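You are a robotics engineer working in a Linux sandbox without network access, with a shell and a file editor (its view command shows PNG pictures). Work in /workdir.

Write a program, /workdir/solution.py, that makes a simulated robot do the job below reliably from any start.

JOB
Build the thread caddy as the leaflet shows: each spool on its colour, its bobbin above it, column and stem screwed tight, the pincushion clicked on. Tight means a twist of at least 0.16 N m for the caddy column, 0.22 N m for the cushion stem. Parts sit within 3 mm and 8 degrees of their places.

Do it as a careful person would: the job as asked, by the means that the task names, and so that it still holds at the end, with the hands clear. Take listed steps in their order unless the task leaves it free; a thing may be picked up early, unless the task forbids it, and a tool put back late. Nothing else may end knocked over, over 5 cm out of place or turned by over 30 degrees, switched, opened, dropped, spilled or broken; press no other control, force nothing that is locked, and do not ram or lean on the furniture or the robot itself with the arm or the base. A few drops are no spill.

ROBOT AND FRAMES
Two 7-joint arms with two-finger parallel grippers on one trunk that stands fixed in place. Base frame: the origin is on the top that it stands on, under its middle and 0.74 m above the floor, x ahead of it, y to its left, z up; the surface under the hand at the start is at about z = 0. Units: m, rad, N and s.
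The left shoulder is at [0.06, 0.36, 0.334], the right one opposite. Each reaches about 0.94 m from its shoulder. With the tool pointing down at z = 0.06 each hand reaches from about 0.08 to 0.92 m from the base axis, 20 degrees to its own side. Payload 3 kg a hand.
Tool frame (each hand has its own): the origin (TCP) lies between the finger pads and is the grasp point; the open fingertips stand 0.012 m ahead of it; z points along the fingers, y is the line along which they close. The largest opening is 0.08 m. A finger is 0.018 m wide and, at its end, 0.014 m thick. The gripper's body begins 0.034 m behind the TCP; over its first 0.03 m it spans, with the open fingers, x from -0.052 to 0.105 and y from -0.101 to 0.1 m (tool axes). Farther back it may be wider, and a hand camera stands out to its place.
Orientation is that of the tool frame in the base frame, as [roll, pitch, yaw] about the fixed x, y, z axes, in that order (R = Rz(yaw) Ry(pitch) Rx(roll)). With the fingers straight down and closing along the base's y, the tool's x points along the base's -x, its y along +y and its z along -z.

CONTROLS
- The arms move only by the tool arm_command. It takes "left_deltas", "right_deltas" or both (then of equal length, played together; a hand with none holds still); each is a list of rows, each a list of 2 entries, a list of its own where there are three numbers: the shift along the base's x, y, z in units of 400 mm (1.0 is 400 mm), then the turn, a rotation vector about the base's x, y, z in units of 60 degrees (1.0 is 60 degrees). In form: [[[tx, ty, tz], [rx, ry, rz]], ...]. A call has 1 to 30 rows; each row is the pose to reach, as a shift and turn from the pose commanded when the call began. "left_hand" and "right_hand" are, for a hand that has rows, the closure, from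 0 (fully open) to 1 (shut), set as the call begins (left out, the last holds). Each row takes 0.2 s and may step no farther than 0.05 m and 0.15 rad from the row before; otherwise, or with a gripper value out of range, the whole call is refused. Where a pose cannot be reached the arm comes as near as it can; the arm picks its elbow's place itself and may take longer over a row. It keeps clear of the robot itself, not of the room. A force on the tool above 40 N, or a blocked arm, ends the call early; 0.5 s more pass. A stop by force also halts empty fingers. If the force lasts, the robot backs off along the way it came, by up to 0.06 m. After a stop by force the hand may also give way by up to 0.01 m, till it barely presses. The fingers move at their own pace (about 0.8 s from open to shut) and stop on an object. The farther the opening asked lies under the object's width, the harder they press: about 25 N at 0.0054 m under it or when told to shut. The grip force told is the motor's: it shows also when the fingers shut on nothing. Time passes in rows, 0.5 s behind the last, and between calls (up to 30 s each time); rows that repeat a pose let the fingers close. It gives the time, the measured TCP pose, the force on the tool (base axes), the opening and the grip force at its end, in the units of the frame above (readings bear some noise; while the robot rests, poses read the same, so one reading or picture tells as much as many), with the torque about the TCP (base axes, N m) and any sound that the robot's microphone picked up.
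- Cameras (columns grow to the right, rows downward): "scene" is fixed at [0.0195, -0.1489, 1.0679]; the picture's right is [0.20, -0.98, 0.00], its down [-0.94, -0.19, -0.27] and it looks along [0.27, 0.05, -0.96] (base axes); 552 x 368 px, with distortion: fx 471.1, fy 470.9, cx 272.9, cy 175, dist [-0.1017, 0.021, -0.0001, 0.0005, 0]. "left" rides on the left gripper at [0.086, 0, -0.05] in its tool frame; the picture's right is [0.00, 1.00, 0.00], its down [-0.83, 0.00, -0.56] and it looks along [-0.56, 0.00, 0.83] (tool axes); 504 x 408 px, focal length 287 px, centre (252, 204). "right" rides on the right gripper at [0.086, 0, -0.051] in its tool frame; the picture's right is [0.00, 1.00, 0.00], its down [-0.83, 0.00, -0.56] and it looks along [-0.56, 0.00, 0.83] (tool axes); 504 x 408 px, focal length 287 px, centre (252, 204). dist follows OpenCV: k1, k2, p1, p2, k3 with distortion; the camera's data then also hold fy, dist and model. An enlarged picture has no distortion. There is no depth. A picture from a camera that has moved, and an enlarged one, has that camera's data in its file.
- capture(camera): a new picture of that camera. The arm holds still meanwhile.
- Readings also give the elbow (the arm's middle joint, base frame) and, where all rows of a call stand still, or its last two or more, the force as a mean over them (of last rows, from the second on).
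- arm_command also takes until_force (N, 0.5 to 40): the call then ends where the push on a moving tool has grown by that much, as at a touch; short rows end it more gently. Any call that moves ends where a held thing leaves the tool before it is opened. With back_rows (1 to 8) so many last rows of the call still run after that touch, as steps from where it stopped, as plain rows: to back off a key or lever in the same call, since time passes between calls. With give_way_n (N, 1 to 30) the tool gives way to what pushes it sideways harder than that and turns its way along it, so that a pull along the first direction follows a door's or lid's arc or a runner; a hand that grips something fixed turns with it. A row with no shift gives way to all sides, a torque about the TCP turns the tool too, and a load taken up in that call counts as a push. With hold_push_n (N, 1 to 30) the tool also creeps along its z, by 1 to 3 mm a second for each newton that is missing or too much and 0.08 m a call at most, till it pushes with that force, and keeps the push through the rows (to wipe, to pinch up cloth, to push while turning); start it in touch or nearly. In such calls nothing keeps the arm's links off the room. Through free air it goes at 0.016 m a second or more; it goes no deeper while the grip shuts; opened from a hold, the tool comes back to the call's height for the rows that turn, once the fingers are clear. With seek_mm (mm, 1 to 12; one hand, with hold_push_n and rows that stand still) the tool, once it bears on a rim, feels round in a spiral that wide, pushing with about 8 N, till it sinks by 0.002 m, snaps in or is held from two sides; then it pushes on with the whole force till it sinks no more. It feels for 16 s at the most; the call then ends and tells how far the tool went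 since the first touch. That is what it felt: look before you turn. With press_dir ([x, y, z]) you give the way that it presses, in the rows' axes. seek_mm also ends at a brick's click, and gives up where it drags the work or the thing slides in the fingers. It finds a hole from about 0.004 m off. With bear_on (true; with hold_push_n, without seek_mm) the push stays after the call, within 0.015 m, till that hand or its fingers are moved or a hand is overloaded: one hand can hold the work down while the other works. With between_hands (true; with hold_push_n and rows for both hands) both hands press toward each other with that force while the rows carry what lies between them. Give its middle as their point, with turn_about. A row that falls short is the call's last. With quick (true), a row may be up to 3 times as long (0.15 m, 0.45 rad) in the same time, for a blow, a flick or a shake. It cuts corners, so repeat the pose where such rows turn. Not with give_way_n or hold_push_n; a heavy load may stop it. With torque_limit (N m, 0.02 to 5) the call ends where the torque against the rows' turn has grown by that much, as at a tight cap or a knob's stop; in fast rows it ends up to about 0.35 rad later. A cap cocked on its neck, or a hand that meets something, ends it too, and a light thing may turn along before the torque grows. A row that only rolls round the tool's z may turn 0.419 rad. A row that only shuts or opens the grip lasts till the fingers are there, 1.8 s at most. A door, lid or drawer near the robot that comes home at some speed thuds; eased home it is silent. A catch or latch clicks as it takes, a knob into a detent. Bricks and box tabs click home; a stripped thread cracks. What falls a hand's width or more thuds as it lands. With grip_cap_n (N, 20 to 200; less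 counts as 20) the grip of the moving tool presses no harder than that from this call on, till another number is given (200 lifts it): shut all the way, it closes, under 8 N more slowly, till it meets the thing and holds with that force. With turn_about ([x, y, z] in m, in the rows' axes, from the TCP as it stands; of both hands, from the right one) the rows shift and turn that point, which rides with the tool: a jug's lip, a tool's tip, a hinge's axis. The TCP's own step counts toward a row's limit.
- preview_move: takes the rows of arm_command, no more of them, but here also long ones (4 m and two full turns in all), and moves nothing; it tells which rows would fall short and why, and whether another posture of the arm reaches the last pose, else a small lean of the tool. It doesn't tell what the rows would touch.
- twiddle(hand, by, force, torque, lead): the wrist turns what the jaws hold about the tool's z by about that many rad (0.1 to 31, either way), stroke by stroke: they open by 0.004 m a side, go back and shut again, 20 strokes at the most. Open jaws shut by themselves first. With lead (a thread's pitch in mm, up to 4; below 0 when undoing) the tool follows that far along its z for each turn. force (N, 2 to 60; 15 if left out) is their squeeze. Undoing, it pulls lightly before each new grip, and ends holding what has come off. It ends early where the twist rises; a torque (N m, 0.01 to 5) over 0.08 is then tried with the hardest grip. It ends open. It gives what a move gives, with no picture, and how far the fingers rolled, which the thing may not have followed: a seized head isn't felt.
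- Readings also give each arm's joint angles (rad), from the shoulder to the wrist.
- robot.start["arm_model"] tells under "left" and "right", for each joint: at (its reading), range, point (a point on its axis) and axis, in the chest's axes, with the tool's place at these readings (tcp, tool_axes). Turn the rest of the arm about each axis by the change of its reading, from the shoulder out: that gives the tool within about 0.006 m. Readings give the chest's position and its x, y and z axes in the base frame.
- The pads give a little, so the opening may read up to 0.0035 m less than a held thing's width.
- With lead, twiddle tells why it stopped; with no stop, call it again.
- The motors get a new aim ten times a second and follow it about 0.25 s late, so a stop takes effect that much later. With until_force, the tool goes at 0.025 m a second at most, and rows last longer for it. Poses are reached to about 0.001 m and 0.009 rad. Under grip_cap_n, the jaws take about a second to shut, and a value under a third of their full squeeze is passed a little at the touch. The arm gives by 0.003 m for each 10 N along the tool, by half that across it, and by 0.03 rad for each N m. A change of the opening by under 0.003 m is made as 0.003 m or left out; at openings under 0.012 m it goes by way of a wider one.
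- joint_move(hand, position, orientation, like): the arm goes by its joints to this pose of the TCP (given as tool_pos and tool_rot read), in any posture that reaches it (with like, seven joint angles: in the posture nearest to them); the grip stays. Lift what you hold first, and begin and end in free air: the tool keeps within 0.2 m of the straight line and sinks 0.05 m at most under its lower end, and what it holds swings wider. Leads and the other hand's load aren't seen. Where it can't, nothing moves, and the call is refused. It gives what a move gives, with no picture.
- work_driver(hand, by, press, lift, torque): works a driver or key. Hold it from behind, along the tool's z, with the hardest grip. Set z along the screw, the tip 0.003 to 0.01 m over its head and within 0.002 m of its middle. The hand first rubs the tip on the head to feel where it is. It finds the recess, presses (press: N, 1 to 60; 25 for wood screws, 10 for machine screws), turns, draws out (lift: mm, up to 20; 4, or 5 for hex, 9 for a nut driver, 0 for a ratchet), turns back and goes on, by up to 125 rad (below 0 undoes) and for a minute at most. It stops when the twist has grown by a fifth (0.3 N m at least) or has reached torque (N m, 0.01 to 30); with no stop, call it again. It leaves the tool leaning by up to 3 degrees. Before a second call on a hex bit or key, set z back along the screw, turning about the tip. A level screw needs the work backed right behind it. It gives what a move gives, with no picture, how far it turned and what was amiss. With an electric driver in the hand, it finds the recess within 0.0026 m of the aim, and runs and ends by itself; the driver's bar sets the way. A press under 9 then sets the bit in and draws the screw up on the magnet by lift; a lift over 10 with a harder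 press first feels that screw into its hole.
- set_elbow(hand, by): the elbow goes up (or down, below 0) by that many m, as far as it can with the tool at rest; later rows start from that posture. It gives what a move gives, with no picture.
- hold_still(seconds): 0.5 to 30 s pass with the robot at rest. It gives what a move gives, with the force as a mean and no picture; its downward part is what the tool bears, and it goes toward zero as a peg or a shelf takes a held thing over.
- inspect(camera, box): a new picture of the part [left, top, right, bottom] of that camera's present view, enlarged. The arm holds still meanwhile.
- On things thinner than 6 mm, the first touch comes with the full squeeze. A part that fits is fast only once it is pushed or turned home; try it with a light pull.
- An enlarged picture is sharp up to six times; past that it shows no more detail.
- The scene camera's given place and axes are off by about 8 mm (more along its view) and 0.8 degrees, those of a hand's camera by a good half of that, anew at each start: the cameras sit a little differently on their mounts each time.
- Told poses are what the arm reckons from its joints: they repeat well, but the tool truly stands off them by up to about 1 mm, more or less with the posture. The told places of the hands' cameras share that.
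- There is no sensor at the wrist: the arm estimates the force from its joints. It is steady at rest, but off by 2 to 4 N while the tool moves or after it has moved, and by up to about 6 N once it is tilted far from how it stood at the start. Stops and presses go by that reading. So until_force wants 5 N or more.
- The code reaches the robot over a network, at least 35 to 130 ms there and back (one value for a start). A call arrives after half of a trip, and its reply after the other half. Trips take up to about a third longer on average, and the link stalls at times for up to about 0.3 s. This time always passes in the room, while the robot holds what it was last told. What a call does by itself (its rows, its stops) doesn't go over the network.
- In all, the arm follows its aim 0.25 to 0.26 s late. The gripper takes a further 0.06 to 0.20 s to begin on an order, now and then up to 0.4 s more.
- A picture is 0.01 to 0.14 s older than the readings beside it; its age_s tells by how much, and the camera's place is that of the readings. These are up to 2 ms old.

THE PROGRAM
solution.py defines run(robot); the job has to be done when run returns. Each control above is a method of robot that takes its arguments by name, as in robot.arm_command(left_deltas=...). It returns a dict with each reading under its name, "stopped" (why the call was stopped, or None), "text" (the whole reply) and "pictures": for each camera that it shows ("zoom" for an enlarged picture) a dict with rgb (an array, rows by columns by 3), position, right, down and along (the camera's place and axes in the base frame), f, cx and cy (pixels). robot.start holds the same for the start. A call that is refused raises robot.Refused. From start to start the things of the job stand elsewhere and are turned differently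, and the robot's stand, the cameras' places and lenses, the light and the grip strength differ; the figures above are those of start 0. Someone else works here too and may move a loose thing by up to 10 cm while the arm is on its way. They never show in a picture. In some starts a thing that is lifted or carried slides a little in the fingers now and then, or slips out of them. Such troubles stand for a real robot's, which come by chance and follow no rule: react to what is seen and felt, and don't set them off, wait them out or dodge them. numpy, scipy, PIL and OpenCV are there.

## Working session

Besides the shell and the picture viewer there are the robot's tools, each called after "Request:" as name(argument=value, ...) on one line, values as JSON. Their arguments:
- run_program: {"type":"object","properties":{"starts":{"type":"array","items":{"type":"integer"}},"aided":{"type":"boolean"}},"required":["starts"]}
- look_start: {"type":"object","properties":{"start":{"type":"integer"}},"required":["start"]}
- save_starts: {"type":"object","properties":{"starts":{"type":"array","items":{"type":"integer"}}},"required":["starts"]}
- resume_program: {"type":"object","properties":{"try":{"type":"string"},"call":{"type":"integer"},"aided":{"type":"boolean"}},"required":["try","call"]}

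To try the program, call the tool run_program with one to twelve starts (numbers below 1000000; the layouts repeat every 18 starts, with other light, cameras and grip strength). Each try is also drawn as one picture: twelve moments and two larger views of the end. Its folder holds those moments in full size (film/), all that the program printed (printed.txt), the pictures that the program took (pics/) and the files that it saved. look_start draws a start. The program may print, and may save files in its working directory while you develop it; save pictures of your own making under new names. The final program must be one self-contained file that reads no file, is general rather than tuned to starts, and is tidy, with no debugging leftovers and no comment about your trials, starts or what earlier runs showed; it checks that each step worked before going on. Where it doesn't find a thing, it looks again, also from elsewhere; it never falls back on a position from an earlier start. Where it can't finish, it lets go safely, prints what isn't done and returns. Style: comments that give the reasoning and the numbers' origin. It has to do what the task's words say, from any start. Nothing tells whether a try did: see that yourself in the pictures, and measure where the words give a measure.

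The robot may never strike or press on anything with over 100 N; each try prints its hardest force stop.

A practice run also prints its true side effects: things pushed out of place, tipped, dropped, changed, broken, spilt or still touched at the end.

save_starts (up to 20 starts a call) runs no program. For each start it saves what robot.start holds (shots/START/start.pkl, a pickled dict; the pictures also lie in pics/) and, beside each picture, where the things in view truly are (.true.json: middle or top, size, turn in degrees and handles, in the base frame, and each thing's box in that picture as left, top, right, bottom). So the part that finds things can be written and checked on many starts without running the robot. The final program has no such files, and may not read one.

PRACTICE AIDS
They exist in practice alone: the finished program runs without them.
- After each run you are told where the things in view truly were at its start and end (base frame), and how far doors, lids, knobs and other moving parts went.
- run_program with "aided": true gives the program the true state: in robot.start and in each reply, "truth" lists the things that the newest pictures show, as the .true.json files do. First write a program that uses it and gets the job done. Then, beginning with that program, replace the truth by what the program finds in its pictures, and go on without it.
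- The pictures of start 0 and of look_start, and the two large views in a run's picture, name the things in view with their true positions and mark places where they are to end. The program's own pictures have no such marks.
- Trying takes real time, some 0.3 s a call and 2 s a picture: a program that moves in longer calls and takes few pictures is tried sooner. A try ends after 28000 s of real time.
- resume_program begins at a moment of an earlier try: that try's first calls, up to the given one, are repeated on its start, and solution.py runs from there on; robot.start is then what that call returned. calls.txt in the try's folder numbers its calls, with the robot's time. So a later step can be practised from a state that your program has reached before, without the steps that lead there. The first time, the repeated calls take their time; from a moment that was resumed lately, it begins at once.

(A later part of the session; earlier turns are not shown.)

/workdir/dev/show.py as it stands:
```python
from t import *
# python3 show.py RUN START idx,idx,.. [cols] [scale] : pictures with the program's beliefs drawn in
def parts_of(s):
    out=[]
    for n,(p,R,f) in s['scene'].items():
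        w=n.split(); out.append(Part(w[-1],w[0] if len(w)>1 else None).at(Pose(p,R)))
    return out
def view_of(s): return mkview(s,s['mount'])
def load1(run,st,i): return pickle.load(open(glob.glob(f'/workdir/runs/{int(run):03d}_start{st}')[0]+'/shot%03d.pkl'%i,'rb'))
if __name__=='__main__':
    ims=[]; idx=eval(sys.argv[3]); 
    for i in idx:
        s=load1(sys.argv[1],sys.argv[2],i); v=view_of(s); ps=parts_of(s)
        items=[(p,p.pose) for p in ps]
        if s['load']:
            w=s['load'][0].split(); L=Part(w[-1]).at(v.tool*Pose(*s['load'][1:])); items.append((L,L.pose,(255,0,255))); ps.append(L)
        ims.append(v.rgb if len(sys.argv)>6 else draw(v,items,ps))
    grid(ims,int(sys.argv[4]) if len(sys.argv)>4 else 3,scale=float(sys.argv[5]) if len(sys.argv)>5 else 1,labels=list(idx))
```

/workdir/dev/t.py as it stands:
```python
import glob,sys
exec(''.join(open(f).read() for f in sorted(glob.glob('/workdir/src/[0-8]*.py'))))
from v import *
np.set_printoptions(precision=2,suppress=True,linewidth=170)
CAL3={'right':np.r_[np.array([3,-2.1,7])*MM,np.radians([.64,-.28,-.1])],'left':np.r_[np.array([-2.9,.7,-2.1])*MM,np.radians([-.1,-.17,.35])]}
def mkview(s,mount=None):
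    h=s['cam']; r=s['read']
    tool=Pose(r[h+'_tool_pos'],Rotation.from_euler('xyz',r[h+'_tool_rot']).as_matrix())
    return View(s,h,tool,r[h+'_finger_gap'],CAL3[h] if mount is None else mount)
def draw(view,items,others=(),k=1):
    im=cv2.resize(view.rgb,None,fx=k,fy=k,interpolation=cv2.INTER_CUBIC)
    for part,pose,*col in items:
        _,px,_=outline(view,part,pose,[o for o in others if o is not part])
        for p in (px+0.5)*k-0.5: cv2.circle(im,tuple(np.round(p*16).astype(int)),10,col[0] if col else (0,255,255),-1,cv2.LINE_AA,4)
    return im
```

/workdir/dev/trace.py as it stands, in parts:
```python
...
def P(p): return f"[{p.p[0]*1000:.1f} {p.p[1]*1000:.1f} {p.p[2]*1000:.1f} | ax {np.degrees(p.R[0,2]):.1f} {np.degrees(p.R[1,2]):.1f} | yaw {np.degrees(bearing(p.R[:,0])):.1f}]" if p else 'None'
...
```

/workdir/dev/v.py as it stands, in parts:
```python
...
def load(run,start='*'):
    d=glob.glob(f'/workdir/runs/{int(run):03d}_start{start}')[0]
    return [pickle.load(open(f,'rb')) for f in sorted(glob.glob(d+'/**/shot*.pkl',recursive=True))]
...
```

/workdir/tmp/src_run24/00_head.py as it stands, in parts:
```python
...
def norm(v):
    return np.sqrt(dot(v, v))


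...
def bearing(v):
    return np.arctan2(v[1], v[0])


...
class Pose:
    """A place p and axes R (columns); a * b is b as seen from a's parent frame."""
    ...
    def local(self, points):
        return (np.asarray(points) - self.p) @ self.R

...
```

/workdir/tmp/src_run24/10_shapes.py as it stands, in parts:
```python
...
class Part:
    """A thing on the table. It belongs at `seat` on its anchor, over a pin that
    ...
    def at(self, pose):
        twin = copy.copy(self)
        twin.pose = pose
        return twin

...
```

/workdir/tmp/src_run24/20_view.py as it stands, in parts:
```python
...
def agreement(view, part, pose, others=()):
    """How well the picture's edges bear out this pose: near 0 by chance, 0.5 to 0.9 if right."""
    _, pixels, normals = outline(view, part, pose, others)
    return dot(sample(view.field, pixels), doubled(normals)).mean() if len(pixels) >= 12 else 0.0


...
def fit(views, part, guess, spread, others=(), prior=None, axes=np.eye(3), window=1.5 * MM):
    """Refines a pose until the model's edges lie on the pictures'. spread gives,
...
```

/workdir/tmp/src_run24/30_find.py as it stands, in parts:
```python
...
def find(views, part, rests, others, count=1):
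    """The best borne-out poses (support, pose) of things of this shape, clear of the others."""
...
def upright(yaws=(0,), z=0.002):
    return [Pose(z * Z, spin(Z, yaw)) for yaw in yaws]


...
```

View /workdir/tmp/a.png

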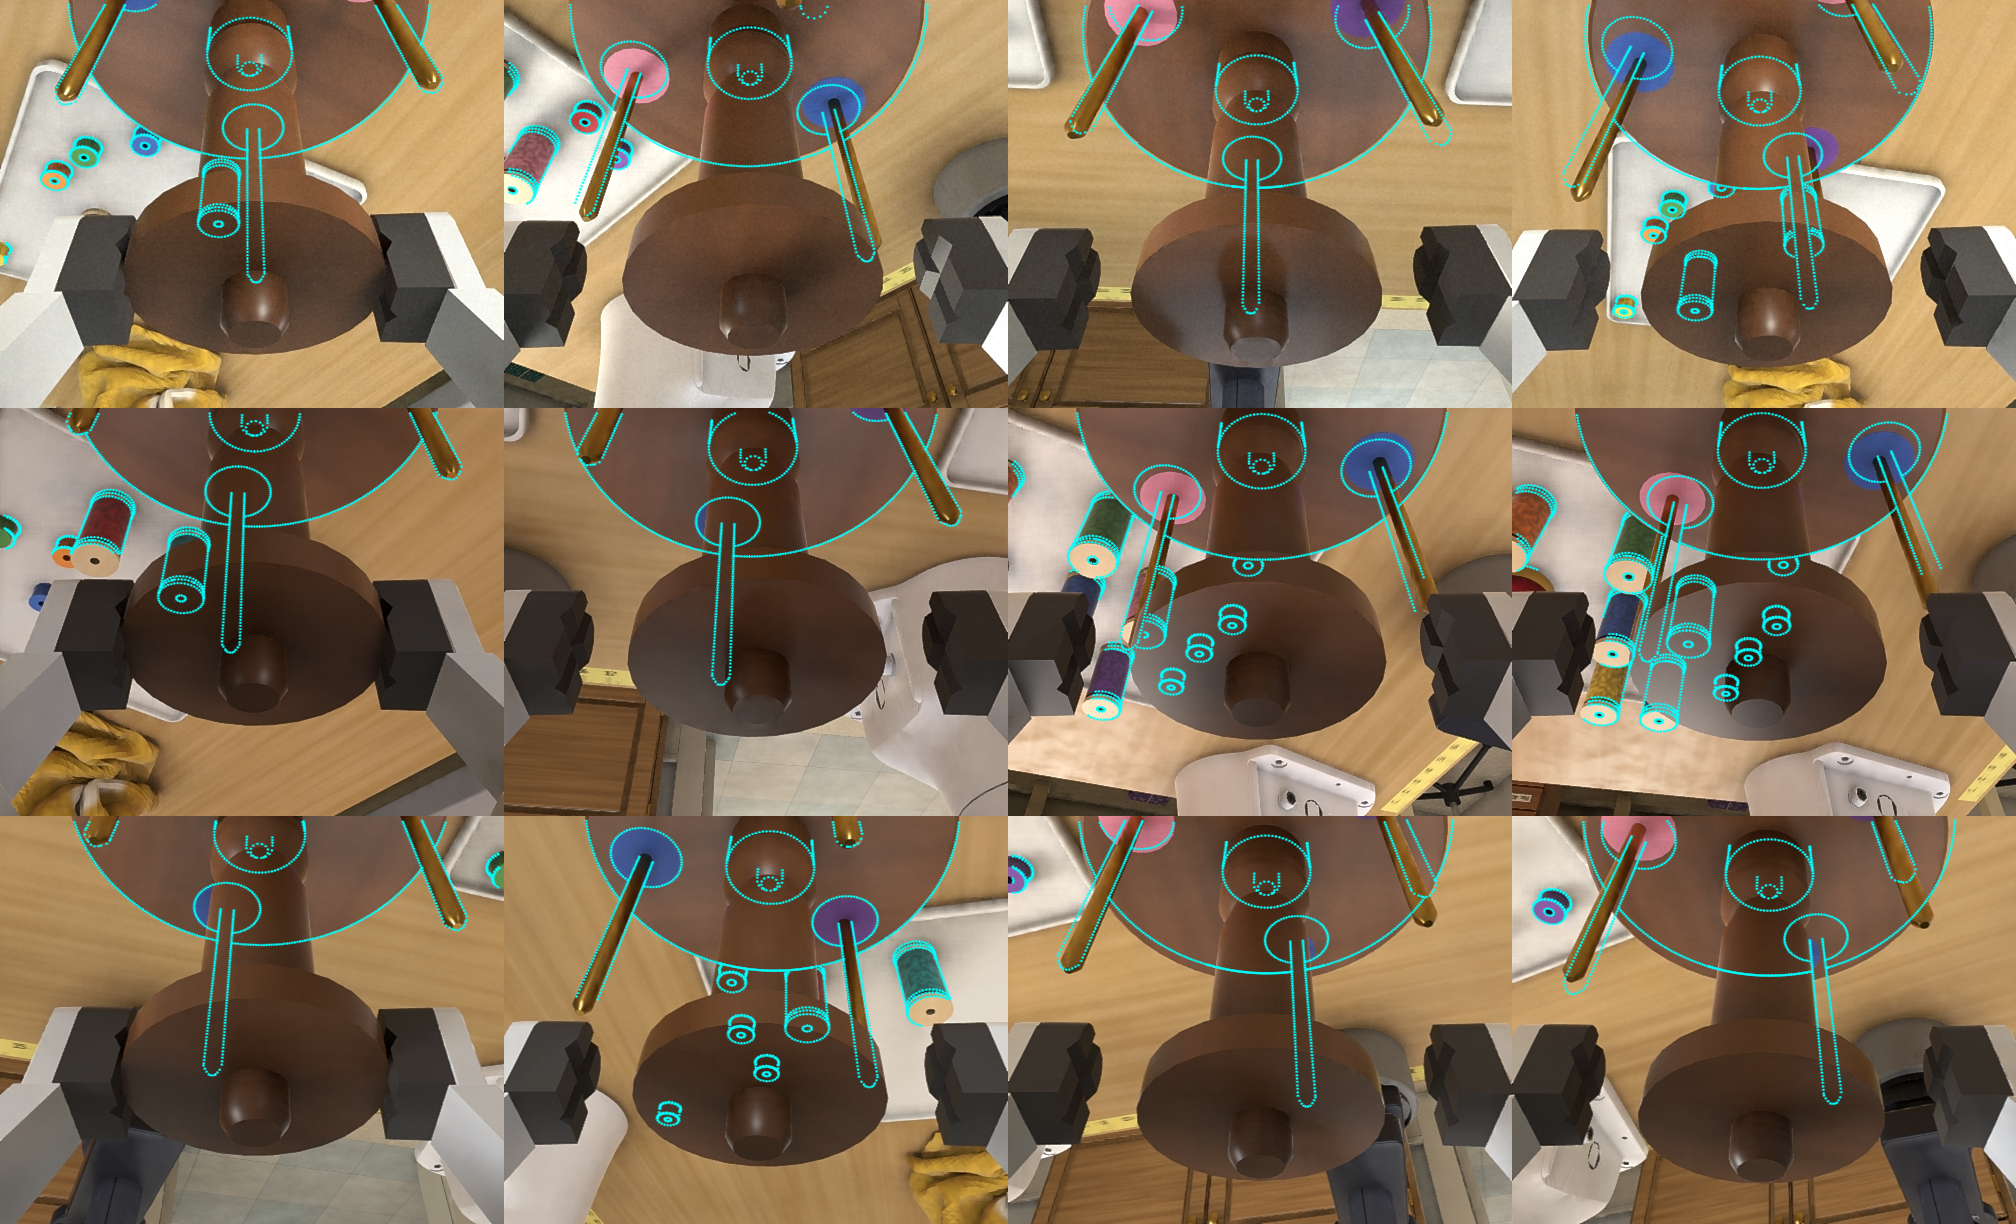

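```bash
cd /workdir/dev; for s in 15 18 27 31 22 20; do ls ../runs/025_start$s/shot*.pkl | wc -l; done; cat > y2.py <<'E'
from show import *
run=int(sys.argv[1])
for st in map(int,sys.argv[2:]):
    fs=sorted(glob.glob(f'../runs/{run:03d}_start{st}/shot*.pkl')); out=[]
    for i in range(20,len(fs)):
        s=load1(run,st,i); 
        if 'tier' not in s['scene'] or not s['scene']['tier'][2]: continue
        ty=[t['yaw']+90 for t in s['truth'] if 'tier' in t['name']]
        if s['tag']!='full' or not ty: continue
        v=view_of(s); B=Part('base'); P=Pose(*s['scene']['base'][:2]); T=Part('tier').at(Pose(*s['scene']['tier'][:2]))
        f=find([v],B,upright(np.radians(np.arange(0,72,4)),0),[])
        if f and norm(f[0][1].p-P.p)<.04: 
            p=fit([v],B,f[0][1],[.002,.002,.002,0,0,.1],[T]); y=np.degrees(bearing(p.R[:,0])); out.append((i,round(agreement(v,B,p,[T]),2),ty[0],round((ty[0]-y+36)%72-36,1)))
        if len(out)>7: break
    print(st,out)
E
OMP_NUM_THREADS=1 timeout 500 python y2.py 25 15 18 27 31 22 20; python show.py 25 31 49,50, 2 1
```

```text
324
203
285
372
119
220
15 [(67, np.float64(0.77), -78.0, np.float64(0.1)), (68, np.float64(0.52), -78.0, np.float64(-30.1)), (69, np.float64(0.8), -78.0, np.float64(-0.3)), (70, np.float64(0.44), -78.0, np.float64(26.2)), (72, np.float64(0.91), -78.0, np.float64(1.1)), (73, np.float64(0.49), -78.0, np.float64(15.2)), (85, np.float64(0.76), 212.0, np.float64(-0.5)), (86, np.float64(0.49), 212.0, np.float64(-16.3))]
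18 [(69, np.float64(0.73), -78.0, np.float64(-1.0)), (71, np.float64(0.54), -78.0, np.float64(33.3)), (72, np.float64(0.52), -78.0, np.float64(21.9)), (73, np.float64(0.71), -78.0, np.float64(-0.3)), (74, np.float64(0.76), -78.0, np.float64(-0.4)), (79, np.float64(0.67), -78.0, np.float64(-2.9)), (81, np.float64(0.55), -78.0, np.float64(33.7)), (82, np.float64(0.74), -78.0, np.float64(-1.0))]
27 [(51, 0.0, -13.0, np.float64(31.9)), (52, np.float64(0.74), -13.0, np.float64(0.2)), (53, np.float64(0.7), -13.0, np.float64(0.2)), (54, np.float64(0.84), -13.0, np.float64(0.9)), (55, np.float64(0.74), -13.0, np.float64(15.3)), (56, np.float64(0.69), -13.0, np.float64(0.6)), (57, np.float64(0.81), -13.0, np.float64(1.3)), (60, np.float64(0.8), -13.0, np.float64(0.3))]
31 [(68, np.float64(0.34), -74.0, np.float64(23.0)), (69, np.float64(0.7), -74.0, np.float64(4.3)), (70, np.float64(0.75), -74.0, np.float64(5.4)), (71, np.float64(0.85), -74.0, np.float64(5.2)), (73, np.float64(0.44), -74.0, np.float64(-14.0)), (74, np.float64(0.79), -74.0, np.float64(5.3)), (86, np.float64(0.52), 227.0, np.float64(33.9)), (87, np.float64(0.71), 227.0, np.float64(4.6))]
22 [(85, np.float64(0.68), -87.0, np.float64(0.2)), (86, np.float64(0.45), -87.0, np.float64(-15.0)), (88, np.float64(0.78), -87.0, np.float64(0.0)), (89, np.float64(0.75), -87.0, np.float64(0.9)), (92, np.float64(0.66), -87.0, np.float64(-2.2)), (94, np.float64(0.66), -87.0, np.float64(0.4)), (95, np.float64(0.46), -87.0, np.float64(-15.0)), (97, np.float64(0.78), -87.0, np.float64(0.2))]
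20 [(61, np.float64(0.39), -15.0, np.float64(17.3)), (62, np.float64(0.85), -15.0, np.float64(1.2)), (63, np.float64(0.68), -15.0, np.float64(-31.5)), (64, np.float64(0.43), -15.0, np.float64(-19.9)), (65, np.float64(0.77), -15.0, np.float64(1.1)), (77, np.float64(0.46), -28.0, np.float64(-22.5)), (78, np.float64(0.84), -28.0, np.float64(1.4)), (79, np.float64(0.74), -28.0, np.float64(-30.6))]
```

View /workdir/runs/025_start31/film.png

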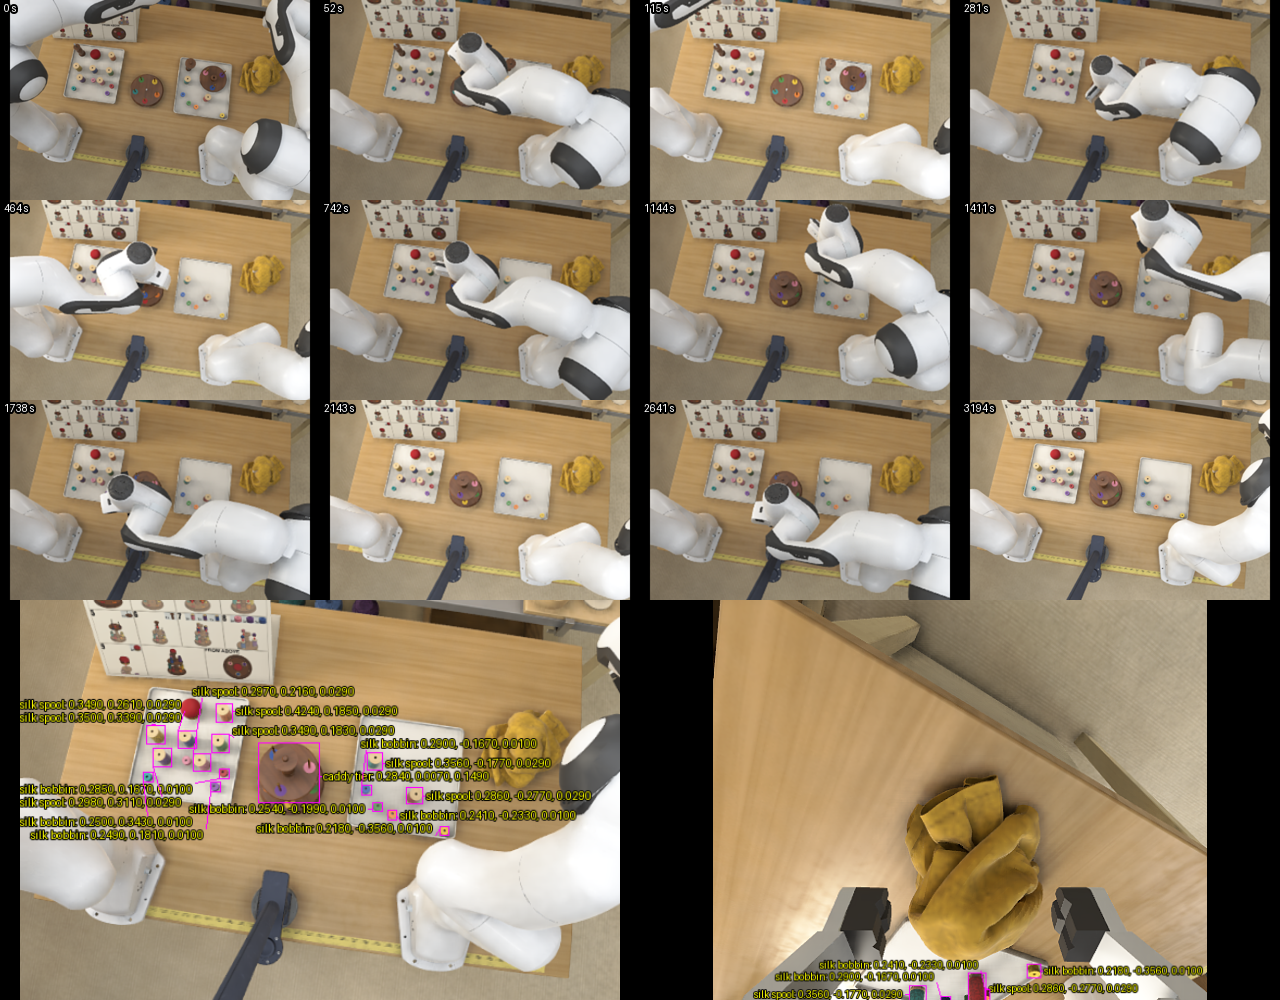

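```bash
cd /workdir; for s in 15 18 20 27 31; do echo == $s; grep -B5 "SETBACK in recover" runs/025_start$s/log.txt | cut -c1-330 | head -13; done
```

```text
== 15
  c324 t798 r joint  -> [ 245.7 -790.3  712.8] gap 58.5 F[ 0.5  0.5 -1. ] g0  
  c325 t802 l joint  -> [556.1 173.7 878.6] gap 41.0 F[1.9 0.3 0. ] g0  
  c326 t804 l joint  -> [ 148.1 -192.9  968.4] gap 41.0 F[ 1.7 -0.2 -1.2] g0  
  REFUSED 327 joint_move joint_move was refused: it found no way there; nothing moved
  PREVIEW left hand would fall short: row 16, 17, 18, 19, 20, 21, 22, 23, 24, 25, 26, 27, 28, 29, 30 (row 16: the arm would meet the robot's body; short by 0.022 m and 0.035 rad; another posture of the arm reaches the last pose)
  SETBACK in recover : the left arm would fall short (last agreement 0.07)
--
  shot 102 f 976
  NOT ON PIN 0.16
  c358 t868 r joint  -> [ 492.9 -152.2  462.7] gap 58.5 F[0.4 0.7 1. ] g0  
  REFUSED 359 joint_move joint_move was refused: it found no way there; nothing moved
  PREVIEW right hand would fall short: row 23 (row 23: the arm would meet the robot's body; short by 0.03 m and 0.052 rad; no clear posture reaches the last pose from here; it does with the tool turned by [-0.454, 0.175, 0.175] rad about the base axes)
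  SETBACK in recover : the right arm would fall short (last agreement 0.03)
== 18
  c256 t663 r joint  -> [-376.4 -206.8  426.9] gap 79.9 F[-0.8  1.4  1.4] g0  
  c257 t664 r joint  -> [-415.8 -614.2  499.3] gap 79.9 F[-1.   2.6  1.4] g0  
  REFUSED 258 joint_move joint_move was refused: it found no way there; nothing moved
  c260 t672 r arm_c  -> [-248.8  -62.8  811.1] gap 79.9 F[0.4 3.9 5. ] g0  
  PREVIEW right hand would fall short: row 2 (row 2: the arm would meet the robot's body; short by 0.009 m and 0.017 rad; no clear posture reaches the last pose from here; it does with the tool turned by [0.209, 0.035, -0.157] rad about the base axes)
  SETBACK in recover : the right arm would fall short (last agreement 0.15)
  RECOVER
  c262 t673 l hold_ {'seconds': 1.0} -> [246.2 790.9 712.6] gap 58.3 F[ 0.1 -0.4  0. ] g0  
  c263 t675 r joint  -> [-144.9  -85.9  907.2] gap 79.9 F[2.8 2.  5. ] g0 dq 0.72 stopped (right hand): the arm was blocked (arm near the robot's body); the commanded pose is now the measured one
  SETBACK in recover : the right arm was stopped: stopped (right hand): the arm was blocked (arm near the robot's body); the commanded pose is now the measured one (last agreement 0.15)
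== 20
== 27
  REFUSED 612 joint_move joint_move was refused: it found no way there; nothing moved
  c614 t1363 r arm_c  -> [-396.1 -166.1  507.9] gap 41.0 F[4.  0.3 2.7] g0  
  c615 t1365 r joint  -> [-110.7  -74.7  803.1] gap 41.0 F[ 0.8 -0.5  0.5] g0  
  REFUSED 616 joint_move joint_move was refused: it found no way there; nothing moved
  PREVIEW right hand would fall short: row 5, 6, 7 (row 5: the arm would meet the robot's body; short by 0.015 m and 0.017 rad; another posture of the arm reaches the last pose)
  SETBACK in recover : the right arm would fall short (last agreement 0.08)
== 31
  c334 t880 r joint  -> [ 426.2 -136.3  346.7] gap 58.5 F[-1.2  1.5  0. ] g0  
  c335 t882 r joint  -> [346.4  41.9 597.7] gap 58.5 F[-0.4  1.9 -1.3] g0  
  c336 t884 r joint  -> [-52.2 159.3 761.1] gap 58.5 F[-0.1  1.4 -1.9] g0  
  REFUSED 337 joint_move joint_move was refused: it found no way there; nothing moved
  PREVIEW right hand would fall short: row 4, 5, 6, 7, 8, 9, 10, 11, 12, 13, 14, 15, 16, 17, 18, 19, 20, 21 (row 4: the arm would meet the robot's body; short by 0.004 m and 0.0 rad; another posture of the arm reaches the last pose)
  SETBACK in recover : the right arm would fall short (last agreement 0.33)
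--
  shot 102 f 976
  NOT ON PIN 0.13
  c369 t951 r joint  -> [255.9   9.  746.6] gap 58.5 F[-0.8  0.2 -1.6] g0  
  REFUSED 370 joint_move joint_move was refused: it found no way there; nothing moved
  PREVIEW right hand would fall short: row 11, 12, 13, 14, 15, 16, 17 (row 11: the arm would meet the robot's body; short by 0.016 m and 0.035 rad; no clear posture reaches the last pose from here; it does with the tool turned by [0.017, 0.227, 0.14] rad about the base axes)
  SETBACK in recover : the right arm would fall short (last agreement 0.10)
```

```bash
cd /workdir/dev; OMP_NUM_THREADS=1 python - <<'E'
from s12 import *
for st in range(18):
    s=pickle.load(open(f'/workdir/shots/{st}/start.pkl','rb'))
    print(st,np.array(s['pictures']['scene']['position']),np.array(s['left_tool_pos']),np.array(s['right_tool_pos']))
for f in sorted(glob.glob('../runs/*/state.pkl')):
    D=pickle.load(open(f,'rb'))
    try: B=Pose(*D['parts']['base'][:2])
    except Exception: continue
    print(f[8:20],B.p[:2],'%.1f'%np.degrees(bearing(B.R[:,0])),[(B.local(t[0])[:2],round(float(np.degrees(bearing(t[1][:,0])-bearing(B.R[:,0]))),1)) for t in D['trays']])
E
```

```text
0 [ 0.02 -0.15  1.07] [ 0.62 -0.01  0.29] [ 0.43 -0.49  0.36]
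1 [ 0.03 -0.62  0.71] [0.58 0.25 0.27] [ 0.51 -0.2   0.28]
2 [ 0.08 -0.02  1.07] [0.67 0.11 0.28] [ 0.53 -0.37  0.35]
3 [0.16 0.71 0.83] [0.52 0.15 0.28] [ 0.48 -0.3   0.3 ]
4 [-0.24 -0.38  0.66] [0.49 0.46 0.29] [0.54 0.04 0.3 ]
5 [0.14 0.75 0.88] [0.5  0.19 0.34] [ 0.54 -0.21  0.32]
6 [-0.1  -0.29  0.95] [0.6  0.18 0.34] [ 0.5  -0.28  0.27]
7 [-0.17 -0.32  0.76] [0.07 0.78 0.29] [0.52 0.   0.28]
8 [0.   0.8  0.81] [0.55 0.19 0.34] [ 0.5  -0.26  0.27]
9 [ 0.11 -0.76  0.73] [0.58 0.07 0.34] [ 0.52 -0.45  0.29]
10 [0.08 0.98 0.68] [0.54 0.4  0.28] [ 0.59 -0.06  0.31]
11 [0.05 0.94 0.72] [0.62 0.31 0.28] [ 0.62 -0.21  0.34]
12 [0.16 0.93 0.72] [0.52 0.19 0.31] [ 0.47 -0.31  0.32]
13 [-0.02 -0.78  0.7 ] [0.55 0.06 0.28] [ 0.55 -0.43  0.37]
14 [0.01 0.83 0.64] [0.65 0.2  0.32] [ 0.53 -0.38  0.27]
15 [0.21 0.89 0.77] [0.49 0.28 0.32] [ 0.53 -0.18  0.32]
16 [-0.13  1.08  1.02] [0.48 0.43 0.3 ] [ 0.65 -0.17  0.26]
17 [-0.01 -0.21  1.09] [ 0.54 -0.01  0.33] [ 0.41 -0.43  0.33]
011_start3/s [0.3  0.09] -6.7 [(array([0.05, 0.26]), -0.3), (array([ 0.05, -0.26]), -0.2)]
012_start0/s [ 0.26 -0.13] 4.9 [(array([0.05, 0.23]), -5.6), (array([ 0.05, -0.26]), -0.1)]
012_start1/s [0.31 0.1 ] -4.3 [(array([0.05, 0.26]), 0.0), (array([ 0.05, -0.26]), 0.0)]
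012_start2/s [0.31 0.02] 3.6 [(array([0.05, 0.25]), -2.4), (array([ 0.06, -0.25]), 7.2)]
012_start3/s [0.3  0.09] -6.7 [(array([0.05, 0.26]), -0.1), (array([ 0.05, -0.26]), -0.2)]
015_start18/ [ 0.26 -0.13] 4.8 [(array([0.05, 0.23]), -5.4), (array([ 0.05, -0.26]), -0.1)]
015_start20/ [0.31 0.02] 3.5 [(array([0.05, 0.26]), -2.6), (array([ 0.06, -0.25]), 7.1)]
015_start22/ [0.25 0.25] 6.4 [(array([0.06, 0.26]), -4.6), (array([ 0.05, -0.26]), -0.0)]
015_start26/ [0.27 0.09] -1.7 [(array([0.05, 0.26]), -0.1), (array([ 0.04, -0.24]), 7.0)]
017_start18/ [ 0.26 -0.13] 5.0 [(array([0.05, 0.23]), -5.5), (array([ 0.05, -0.26]), -0.1)]
017_start20/ [0.31 0.02] 3.4 [(array([0.05, 0.26]), -2.6), (array([ 0.06, -0.25]), 7.2)]
017_start22/ [0.25 0.25] 6.3 [(array([0.06, 0.26]), -4.5), (array([ 0.05, -0.26]), 0.1)]
017_start5/s [0.31 0.08] -2.3 [(array([0.05, 0.26]), 0.0), (array([ 0.05, -0.26]), -12.0)]
022_start22/ [0.25 0.25] 6.3 [(array([0.06, 0.26]), -4.5), (array([ 0.05, -0.26]), 0.1)]
024_start12/ [0.3  0.09] -5.6 [(array([0.05, 0.26]), -0.0), (array([ 0.05, -0.26]), 0.1)]
024_start13/ [0.29 0.  ] -0.3 [(array([0.05, 0.26]), -0.1), (array([ 0.05, -0.26]), -0.0)]
024_start15/ [0.33 0.14] -6.9 [(array([0.06, 0.26]), -3.6), (array([ 0.06, -0.24]), 7.6)]
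024_start9/s [0.31 0.02] 5.6 [(array([0.05, 0.26]), -0.0), (array([ 0.05, -0.26]), -0.1)]
025_start15/ [0.33 0.14] -6.9 [(array([0.05, 0.26]), -3.6), (array([ 0.06, -0.24]), 7.5)]
025_start18/ [ 0.26 -0.13] 4.9 [(array([0.05, 0.23]), -5.4), (array([ 0.05, -0.26]), -0.1)]
025_start20/ [0.31 0.02] 3.7 [(array([0.05, 0.26]), -2.8), (array([ 0.06, -0.25]), 6.9)]
025_start22/ [0.25 0.25] 6.3 [(array([0.06, 0.26]), -4.5), (array([ 0.05, -0.26]), 0.0)]
025_start27/ [0.31 0.02] 5.6 [(array([0.05, 0.26]), 0.1), (array([ 0.05, -0.26]), 0.1)]
025_start31/ [0.29 0.  ] -0.4 [(array([0.05, 0.26]), 0.2), (array([ 0.05, -0.26]), 0.2)]
```

```bash
cd /workdir/dev; cat ed.py; cat s13.py | head -40; cat s5.py; cat sm.py
```

```text
def edit(p,pairs):
    p='/workdir/src/'+p; s=open(p).read()
    for a,b in pairs:
        if isinstance(a,tuple):
            i=s.index(a[0]); j=s.index(a[1],i) if a[1] else len(s); s=s[:i]+b+s[j:]
        else:
            assert s.count(a)==1,(p,a,s.count(a)); s=s.replace(a,b)
    open(p,'w').write(s)
from s12 import *
# every part toppled near its own place at its turn
def topple(sc,arms,part,rng):
    p0=part.pose.p.copy(); rests=fallen(part)
    balls=np.vstack([sc.balls(part),Space(arms[0]).robot]); balls=balls[balls[:,2]-balls[:,3]<.06]
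    for _ in range(300):
        r=rests[rng.integers(len(rests))]
        pose=r.shifted(at_height(p0+rng.normal(size=3)*.025,0)); pose=resting(part,pose,sc.floor(pose(part.middle)))
        if gap_between(as_balls(pose(part.skin)),balls)>2.5*MM and not any(o.covers(pose(part.middle)) for o in sc.things(part)): return pose
    return part.pose
if __name__=='__main__':
  kinds=os.environ.get('KINDS','spool column stem bobbin').split()
  for st in map(int,sys.argv[1:]):
    sc,arms=world(st); print('START',st); t0=time.time()
    for n,part in enumerate(sc.parts):
        if part.pose is not None and part.kind in kinds:
            saved={p:p.pose for p in sc.parts}
            part.pose=topple(sc,arms,part,np.random.default_rng(st*100+n))
            t=time.time(); line=f'{part.name:14}{part.pose(part.middle)[:2]} brg {np.degrees(bearing(part.pose.axis)):4.0f}'
            for k in range(6):
                T=plan(arms,part)
                if T is None: line+=' FAIL'; break
                line+=f' | {T.part.name if T.part is not part else ""} {desc(T.take)} > {desc(T.put)}'
                if T.spot is None: break
                line+=f' to {T.spot.p[:2]}'; T.part.pose=T.spot; line+=" LAID"*bool(T.spot.lies)
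            else: line+=' LOOP'
            print(line,f'{time.time()-t:.1f}s',flush=True)
            for p in sc.parts: p.pose=saved[p]
        part.pose=part.home; part.fitted=True
from t import *
import time,json,pickle
RUNS={0:9,7:9,**{s:10 for s in (1,2,4,6,8,10,11,14,16,17)}}
def truth(st,S):
    T={}
    for f in glob.glob(f'/workdir/shots/{st}/pics/*.true.json'):
        for t in json.load(open(f))['things']: T[(t['name'],tuple(t['centre']))]=t
    for s in S:
        for t in s['truth'] or []: T[(t['name'],tuple(t['centre']))]=t
    return list(T.values())
def prep(st,tags=('full',)):
    S=load(RUNS[st],st); V=[mkview(s,np.zeros(6)) for s in S if s['tag'] in tags]
    full=[v for v in V if v.f<300]
    B=Part('base')
    sc,pose,v=max(((s,p,v) for v in full[1::4] for s,p in search(v,B,upright(np.radians(np.arange(0,72,6)),0),1)),key=lambda h:h[0])
    B.pose=by_dots([v],fit([v],B,pose,[.004,.004,0,0,0,.1]),LOWER)
    out={}
    for h in HANDS:
        out[h]=calibrate([v for v in V if v.hand==h],B)
    B.pose=out['left'][1]
    return S,V,B,out
if __name__=='__main__':
  for st in map(int,sys.argv[1:]):
    for tags in (('full',),('quad',)):
        if tags==('quad',): tags=('full','quad')
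        t=time.time(); S,V,B,out=prep(st,tags)
        for h in HANDS: m,p,n=out[h]; print(st,tags[-1],h,m[:3]*1000,np.degrees(m[3:]),p.p*1000,round(np.degrees(bearing(p.R[:,0])),2),n,round(time.time()-t,1))
import sys,re,glob
# one line per part: python3 sm.py RUN [START ...]
run=int(sys.argv[1])
for d in sorted(glob.glob(f'/workdir/runs/{run:03d}_start*')):
    if sys.argv[2:] and d.split('start')[-1] not in sys.argv[2:]: continue
    print('##',d.split('/')[-1])
    try: txt=open(d+'/log.txt').read()
    except FileNotFoundError: continue
    for sec in txt.split('====  ')[1:]:
        name=sec.split('\n')[0]; ts=[int(x) for x in re.findall(r' c\d+ t(\d+)',sec)] or [0]
        f=lambda k:[float(x) for x in re.findall(k+r' (-?[\d.]+)',sec)]
        mn=lambda k:'%.2f'%min(f(k)) if f(k) else '  - '
        seat=re.findall(r'SEAT [\d.]+ (\[.*?\])',sec)
        F=[[float(y) for y in x.split()] for x in re.findall(r' F\[(.*?)\]',sec)] or [[0,0,0]]
        pl=' '.join(a+':'+b for a,b in re.findall(r"DEST (N|\[)[^lr]*? ([lr] [\d.]+)",sec.replace('yaw','')))
        print(f"{name:14}{ts[-1]-ts[0]:4}s L{mn('LOCATE')} H{mn('HOLD')}/{len(f('HOLD'))} A{mn('ANCHOR')}/{len(f('ANCHOR'))} S{mn('SEAT')} {' '.join('%.1f'%float(x) for x in seat[-1][1:-1].split()) if seat else '':15} feel {' '.join('%.1f'%x for x in f('FEEL left')[:8])} Fxy {max((a*a+b*b)**.5 for a,b,c in F):.0f} Fz {max(c for a,b,c in F):.0f} {pl[:40]}",
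              'REF%d'%sec.count('REFUSED') if 'REFUSED' in sec else '', ' '.join(set(re.findall(r'heard: ([\w ,]+)',sec))), '!'*sec.count('SETBACK'))
```

```bash
cd /workdir/dev; python sm.py 24 | cut -c1-150
```

```text
## 024_start12
column         271s L0.77 H0.70/3 A0.92/1 S0.78 -0.8 0.0 -1.4   feel 0.3 0.0 1.4 Fxy 4 Fz 4 N:l 0.70   
teal spool      40s L0.77 H0.82/3 A0.72/1 S0.84 0.1 0.5 -0.2    feel -0.3 -0.3 -0.1 0.4 Fxy 3 Fz 2 N:r 0.78   
green spool     28s L0.77 H0.85/3 A0.73/1 S0.81 -0.2 0.4 0.0    feel 0.5 0.1 -0.1 0.4 Fxy 2 Fz 1 N:r 0.73   
yellow spool    39s L0.71 H0.74/3 A0.84/1 S0.82 -0.1 -0.2 0.2   feel -0.3 0.2 0.5 0.7 Fxy 3 Fz 2 N:l 1.19   
orange spool    45s L0.79 H0.73/3 A0.83/1 S0.90 0.4 0.0 1.4     feel -0.5 -0.1 0.0 1.8 Fxy 4 Fz 5 N:r 0.85   
red spool       38s L0.79 H0.74/3 A0.80/1 S0.92 0.5 0.0 0.4     feel 0.0 0.6 0.2 -0.1 Fxy 3 Fz 4 N:r 1.09   
teal bobbin     47s L0.89 H0.86/5 A0.73/1 S0.93 -0.2 -0.1 -0.0  feel -0.1 0.2 0.5 0.2 Fxy 3 Fz 1 N:r 0.98 N:r 0.95   
green bobbin    42s L0.82 H0.86/3 A0.70/1 S0.82 -0.1 0.2 0.3    feel 0.7 0.1 0.0 0.3 Fxy 3 Fz 2 N:l 0.90   
yellow bobbin   31s L0.81 H0.93/3 A0.71/1 S0.83 0.4 0.1 0.5     feel 0.1 -0.6 0.5 0.6 Fxy 3 Fz 3 N:l 0.66   
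orange bobbin   38s L0.88 H0.92/3 A0.78/1 S0.80 -0.5 -0.5 0.6   feel 0.1 -0.1 0.1 0.5 Fxy 3 Fz 1 N:l 0.68   
red bobbin      43s L0.87 H0.90/3 A0.71/1 S0.86 0.0 0.1 0.8     feel 0.8 0.4 0.4 0.7 Fxy 3 Fz 2 N:r 0.62   
tier            52s L0.94 H0.90/3 A0.74/1 S0.90 -0.3 -0.4 -0.7  feel -0.4 0.2 -0.2 0.1 Fxy 3 Fz 1 N:l 0.20   
stem           176s L0.75 H0.70/3 A0.88/1 S0.72 0.1 -0.7 -0.3   feel 0.3 0.1 2.6 Fxy 5 Fz 6 N:r 0.27   
pink spool      36s L0.78 H0.78/3 A0.69/1 S0.89 0.2 0.0 0.4     feel -0.1 0.2 -0.3 0.3 Fxy 3 Fz 2 N:r 1.15   
purple spool    32s L0.77 H0.79/3 A0.76/1 S0.93 0.6 0.2 -0.0    feel -0.3 -0.4 -0.1 0.2 Fxy 3 Fz 1 N:r 1.17   
blue spool      35s L0.78 H0.85/3 A0.74/1 S0.86 0.2 0.6 0.2     feel -0.2 -0.1 0.4 0.4 Fxy 2 Fz 2 N:r 1.22   
pink bobbin     27s L0.73 H0.90/3 A0.71/1 S0.84 0.6 0.6 0.6     feel -0.3 -0.1 -0.5 0.7 Fxy 3 Fz 2 N:r 1.00   
purple bobbin   29s L0.85 H0.86/3 A0.71/1 S0.83 -0.4 -0.3 0.4   feel 0.1 0.5 0.2 0.2 Fxy 3 Fz 1 N:r 1.02   
blue bobbin     39s L0.88 H0.91/3 A0.69/1 S0.86 0.1 -0.0 0.3    feel 0.1 -0.6 0.4 0.6 Fxy 3 Fz 2 N:r 1.02   
cushion         53s L0.91 H0.87/3 A0.74/1 S0.92 0.2 -0.3 1.7    feel -0.3 0.3 1.2 Fxy 9 Fz 20 N:l 0.47  snap 
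## 024_start13
column         274s L0.67 H0.75/3 A0.89/1 S0.77 -0.2 -0.1 -0.2  feel -0.2 -0.2 1.4 Fxy 4 Fz 6 N:r 0.20   
teal spool      38s L0.80 H0.81/3 A0.78/1 S0.90 -0.1 0.0 -0.4   feel -0.2 0.2 0.3 0.1 Fxy 3 Fz 3 N:l 0.95   
green spool     39s L0.75 H0.84/3 A0.76/1 S0.76 0.1 -0.6 -0.6   feel -0.0 0.2 0.2 0.3 Fxy 4 Fz 2 N:r 0.72   
yellow spool    40s L0.80 H0.71/3 A0.84/1 S0.92 0.2 0.2 0.5     feel 0.5 0.4 0.4 0.4 Fxy 3 Fz 3 N:r 1.15   
orange spool    39s L0.77 H0.79/3 A0.85/1 S0.81 -0.1 0.0 0.0    feel -0.5 0.3 0.3 0.3 Fxy 3 Fz 2 N:l 0.83   
red spool       30s L0.79 H0.82/3 A0.79/1 S0.88 -0.3 -0.0 0.0   feel -0.1 0.3 -0.0 -0.0 Fxy 3 Fz 2 N:l 1.63   
teal bobbin     36s L0.84 H0.87/3 A0.70/1 S0.87 -0.1 0.0 -0.2   feel -0.1 0.2 0.4 -0.2 Fxy 3 Fz 2 N:r 0.63   
green bobbin    38s L0.84 H0.83/3 A0.72/1 S0.84 0.2 -0.4 0.3    feel -0.5 -0.0 0.5 0.5 Fxy 3 Fz 2 N:l 0.65   
yellow bobbin   36s L0.84 H0.84/3 A0.68/1 S0.76 0.5 -0.1 -0.1   feel -0.0 0.4 -0.3 0.2 Fxy 3 Fz 4 N:l 0.62 REF1  
orange bobbin   29s L0.87 H0.90/3 A0.79/1 S0.83 0.2 -0.1 0.4    feel 0.2 0.1 0.1 0.3 Fxy 3 Fz 2 N:l 0.60   
red bobbin      37s L0.87 H0.86/3 A0.77/1 S0.84 0.1 0.3 0.1     feel 0.2 0.3 -0.4 0.3 Fxy 2 Fz 2 N:r 0.63   
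tier            47s L0.93 H0.91/3 A0.72/1 S0.92 0.3 -0.2 0.3    feel -0.0 0.1 0.2 0.5 Fxy 3 Fz 3 N:l 0.20   
stem           162s L0.77 H0.74/3 A0.86/1 S0.74 -0.8 1.0 -0.1   feel 0.2 0.2 3.2 Fxy 4 Fz 7 N:l 0.20   
pink spool      39s L0.78 H0.78/3 A0.82/1 S0.87 0.2 0.0 -0.3    feel 0.2 -0.8 -0.1 -0.0 Fxy 3 Fz 3 N:r 1.22   
purple spool    34s L0.76 H0.79/3 A0.75/1 S0.93 0.6 0.4 0.2     feel 0.3 0.0 0.1 0.5 Fxy 3 Fz 3 N:r 1.17   
blue spool      32s L0.77 H0.79/3 A0.74/1 S0.92 -0.1 0.4 0.1    feel -0.1 0.2 0.2 0.4 Fxy 2 Fz 3 N:r 1.14   
pink bobbin     25s L0.73 H0.87/3 A0.75/1 S0.76 0.5 0.6 0.4     feel 0.2 -0.2 -0.4 0.5 Fxy 3 Fz 3 N:r 0.99   
purple bobbin   35s L0.88 H0.84/3 A0.62/1 S0.89 0.5 -0.2 0.4    feel 0.6 0.1 -0.3 0.7 Fxy 2 Fz 4 N:r 1.03   
blue bobbin     43s L0.83 H0.87/3 A0.74/1 S0.85 -0.5 -0.2 0.7   feel -0.1 0.2 -0.2 0.5 Fxy 3 Fz 3 N:l 1.05   
cushion         51s L0.91 H0.80/3 A0.70/1 S0.91 -0.1 -0.5 1.6   feel 0.2 0.7 0.2 Fxy 10 Fz 26 N:r 0.34  snap 
## 024_start15
column         259s L0.77 H0.69/3 A0.92/1 S0.75 -1.0 0.6 -1.1   feel -0.4 -0.3 2.2 Fxy 3 Fz 3 N:l 0.54   
teal spool      37s L0.78 H0.81/3 A0.79/1 S0.87 -0.6 -0.4 0.8   feel -0.1 0.2 -0.1 0.3 Fxy 3 Fz 3 N:r 0.75   
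green spool    105s L0.73 H0.81/3 A0.75/1 S0.73 0.1 0.1 0.6     feel -0.1 0.6 0.2 0.4 0.5 Fxy 3 Fz 3 N:r 0.72   !
yellow spool    39s L0.77 H0.78/3 A0.83/1 S0.80 0.1 0.1 0.2     feel -0.4 -0.2 0.2 0.2 Fxy 3 Fz 1 N:l 0.74   
orange spool    45s L0.74 H0.73/3 A0.83/1 S0.86 0.2 -0.0 0.8    feel -0.2 0.4 -0.1 0.7 Fxy 3 Fz 3 N:r 0.87   
red spool       38s L0.82 H0.79/3 A0.80/1 S0.92 -0.5 -0.1 1.0   feel -0.1 0.3 0.1 0.7 Fxy 3 Fz 3 N:r 1.12   
teal bobbin     33s L0.92 H0.92/3 A0.84/1 S0.95 0.1 -0.1 -0.5   feel -0.1 -0.0 0.1 -0.3 Fxy 3 Fz 1 N:l 2.26   
green bobbin    41s L0.84 H0.83/5 A0.75/1 S0.82 -0.1 0.1 0.1    feel -0.0 0.6 0.3 0.2 Fxy 3 Fz 2 N:r 0.64 N:r 0.62 N:r 0.65   
yellow bobbin   35s L0.79 H0.84/3 A0.72/1 S0.80 0.7 -0.2 0.0    feel -0.1 0.2 0.3 0.3 Fxy 3 Fz 2 N:l 0.63   
orange bobbin   30s L0.84 H0.88/3 A0.77/1 S0.78 0.4 -0.5 -0.2   feel 0.1 -0.3 -0.3 0.4 Fxy 2 Fz 2 N:l 1.09   
red bobbin      51s L0.75 H0.89/3 A0.78/1 S0.86 0.1 -0.2 -0.2   feel -0.2 0.5 -0.1 -0.0 Fxy 3 Fz 4 N:r 0.64   
tier            40s L0.89 H0.76/3 A0.76/1 S0.87 0.1 0.4 0.1     feel -0.6 0.1 -0.1 0.2 Fxy 3 Fz 2 N:r 0.21   
stem           153s L0.80 H0.66/3 A0.87/1 S0.69 0.2 1.4 -0.4    feel 0.4 0.4 3.4 Fxy 3 Fz 5 N:r 0.20   
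pink spool      37s L0.78 H0.79/3 A0.83/1 S0.85 0.5 0.3 0.1     feel 0.1 -0.0 0.0 -0.2 Fxy 2 Fz 2 N:r 1.11   
purple spool    39s L0.75 H0.83/3 A0.78/1 S0.86 -0.2 0.5 0.2    feel 0.1 -0.5 -0.2 0.2 Fxy 3 Fz 2 N:l 1.15   
blue spool      42s L0.78 H0.85/3 A0.85/1 S0.88 -0.9 0.3 0.4    feel 0.9 0.7 -0.0 0.4 Fxy 3 Fz 2 N:r 1.35   
pink bobbin     32s L0.70 H0.81/3 A0.78/1 S0.73 0.2 0.3 0.6     feel 0.0 -0.3 -0.5 0.2 Fxy 2 Fz 2 N:l 1.37   
purple bobbin   39s L0.88 H0.82/3 A0.73/1 S0.83 0.2 0.3 0.9     feel 0.2 0.7 -0.1 0.5 Fxy 3 Fz 3 N:r 1.20   
blue bobbin     37s L0.77 H0.82/3 A0.73/1 S0.88 -0.6 0.6 1.0    feel -0.1 -0.5 -0.5 0.4 Fxy 4 Fz 3 N:r 1.01   
cushion         52s L0.92 H0.85/3 A0.70/1 S0.94 0.1 -0.2 1.4    feel 0.1 0.1 0.2 Fxy 11 Fz 23 N:l 0.64  snap 
## 024_start9
column         260s L0.76 H0.77/3 A0.92/1 S0.66 -1.1 -0.7 -0.3  feel -0.5 -0.2 1.1 Fxy 4 Fz 4 N:l 0.52   
teal spool      47s L0.78 H0.82/3 A0.76/1 S0.89 0.3 -0.6 -0.0   feel 0.3 0.4 -0.2 0.2 Fxy 3 Fz 1 N:r 0.73   
green spool     32s L0.77 H0.84/3 A0.82/1 S0.78 0.5 -0.1 0.2    feel 0.2 -0.2 0.1 0.3 Fxy 3 Fz 1 N:r 0.74   
yellow spool    40s L0.77 H0.80/3 A0.82/1 S0.87 0.0 -0.1 0.5    feel -0.4 -0.0 -0.1 0.3 Fxy 2 Fz 1 N:r 1.14   
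orange spool    40s L0.77 H0.74/3 A0.88/1 S0.91 -0.6 0.1 0.6    feel 0.1 -0.8 0.2 0.4 Fxy 2 Fz 3 N:r 0.81   
red spool       35s L0.79 H0.83/3 A0.83/1 S0.87 -0.3 -0.8 0.3   feel 0.2 -0.3 0.3 0.5 Fxy 3 Fz 2 N:l 1.66   
teal bobbin     47s L0.90 H0.89/3 A0.71/1 S0.87 0.2 0.3 0.0     feel -0.2 -0.3 -0.2 0.0 Fxy 3 Fz 1 N:r 0.60   
green bobbin    43s L0.80 H0.84/3 A0.70/1 S0.83 -0.1 0.2 -0.3   feel -0.1 0.7 -0.3 0.4 Fxy 3 Fz 4 N:l 0.64   
yellow bobbin  156s L  -  H  - /0 A  - /0 S  -                  feel  Fxy 4 Fz 2    !!!!
```

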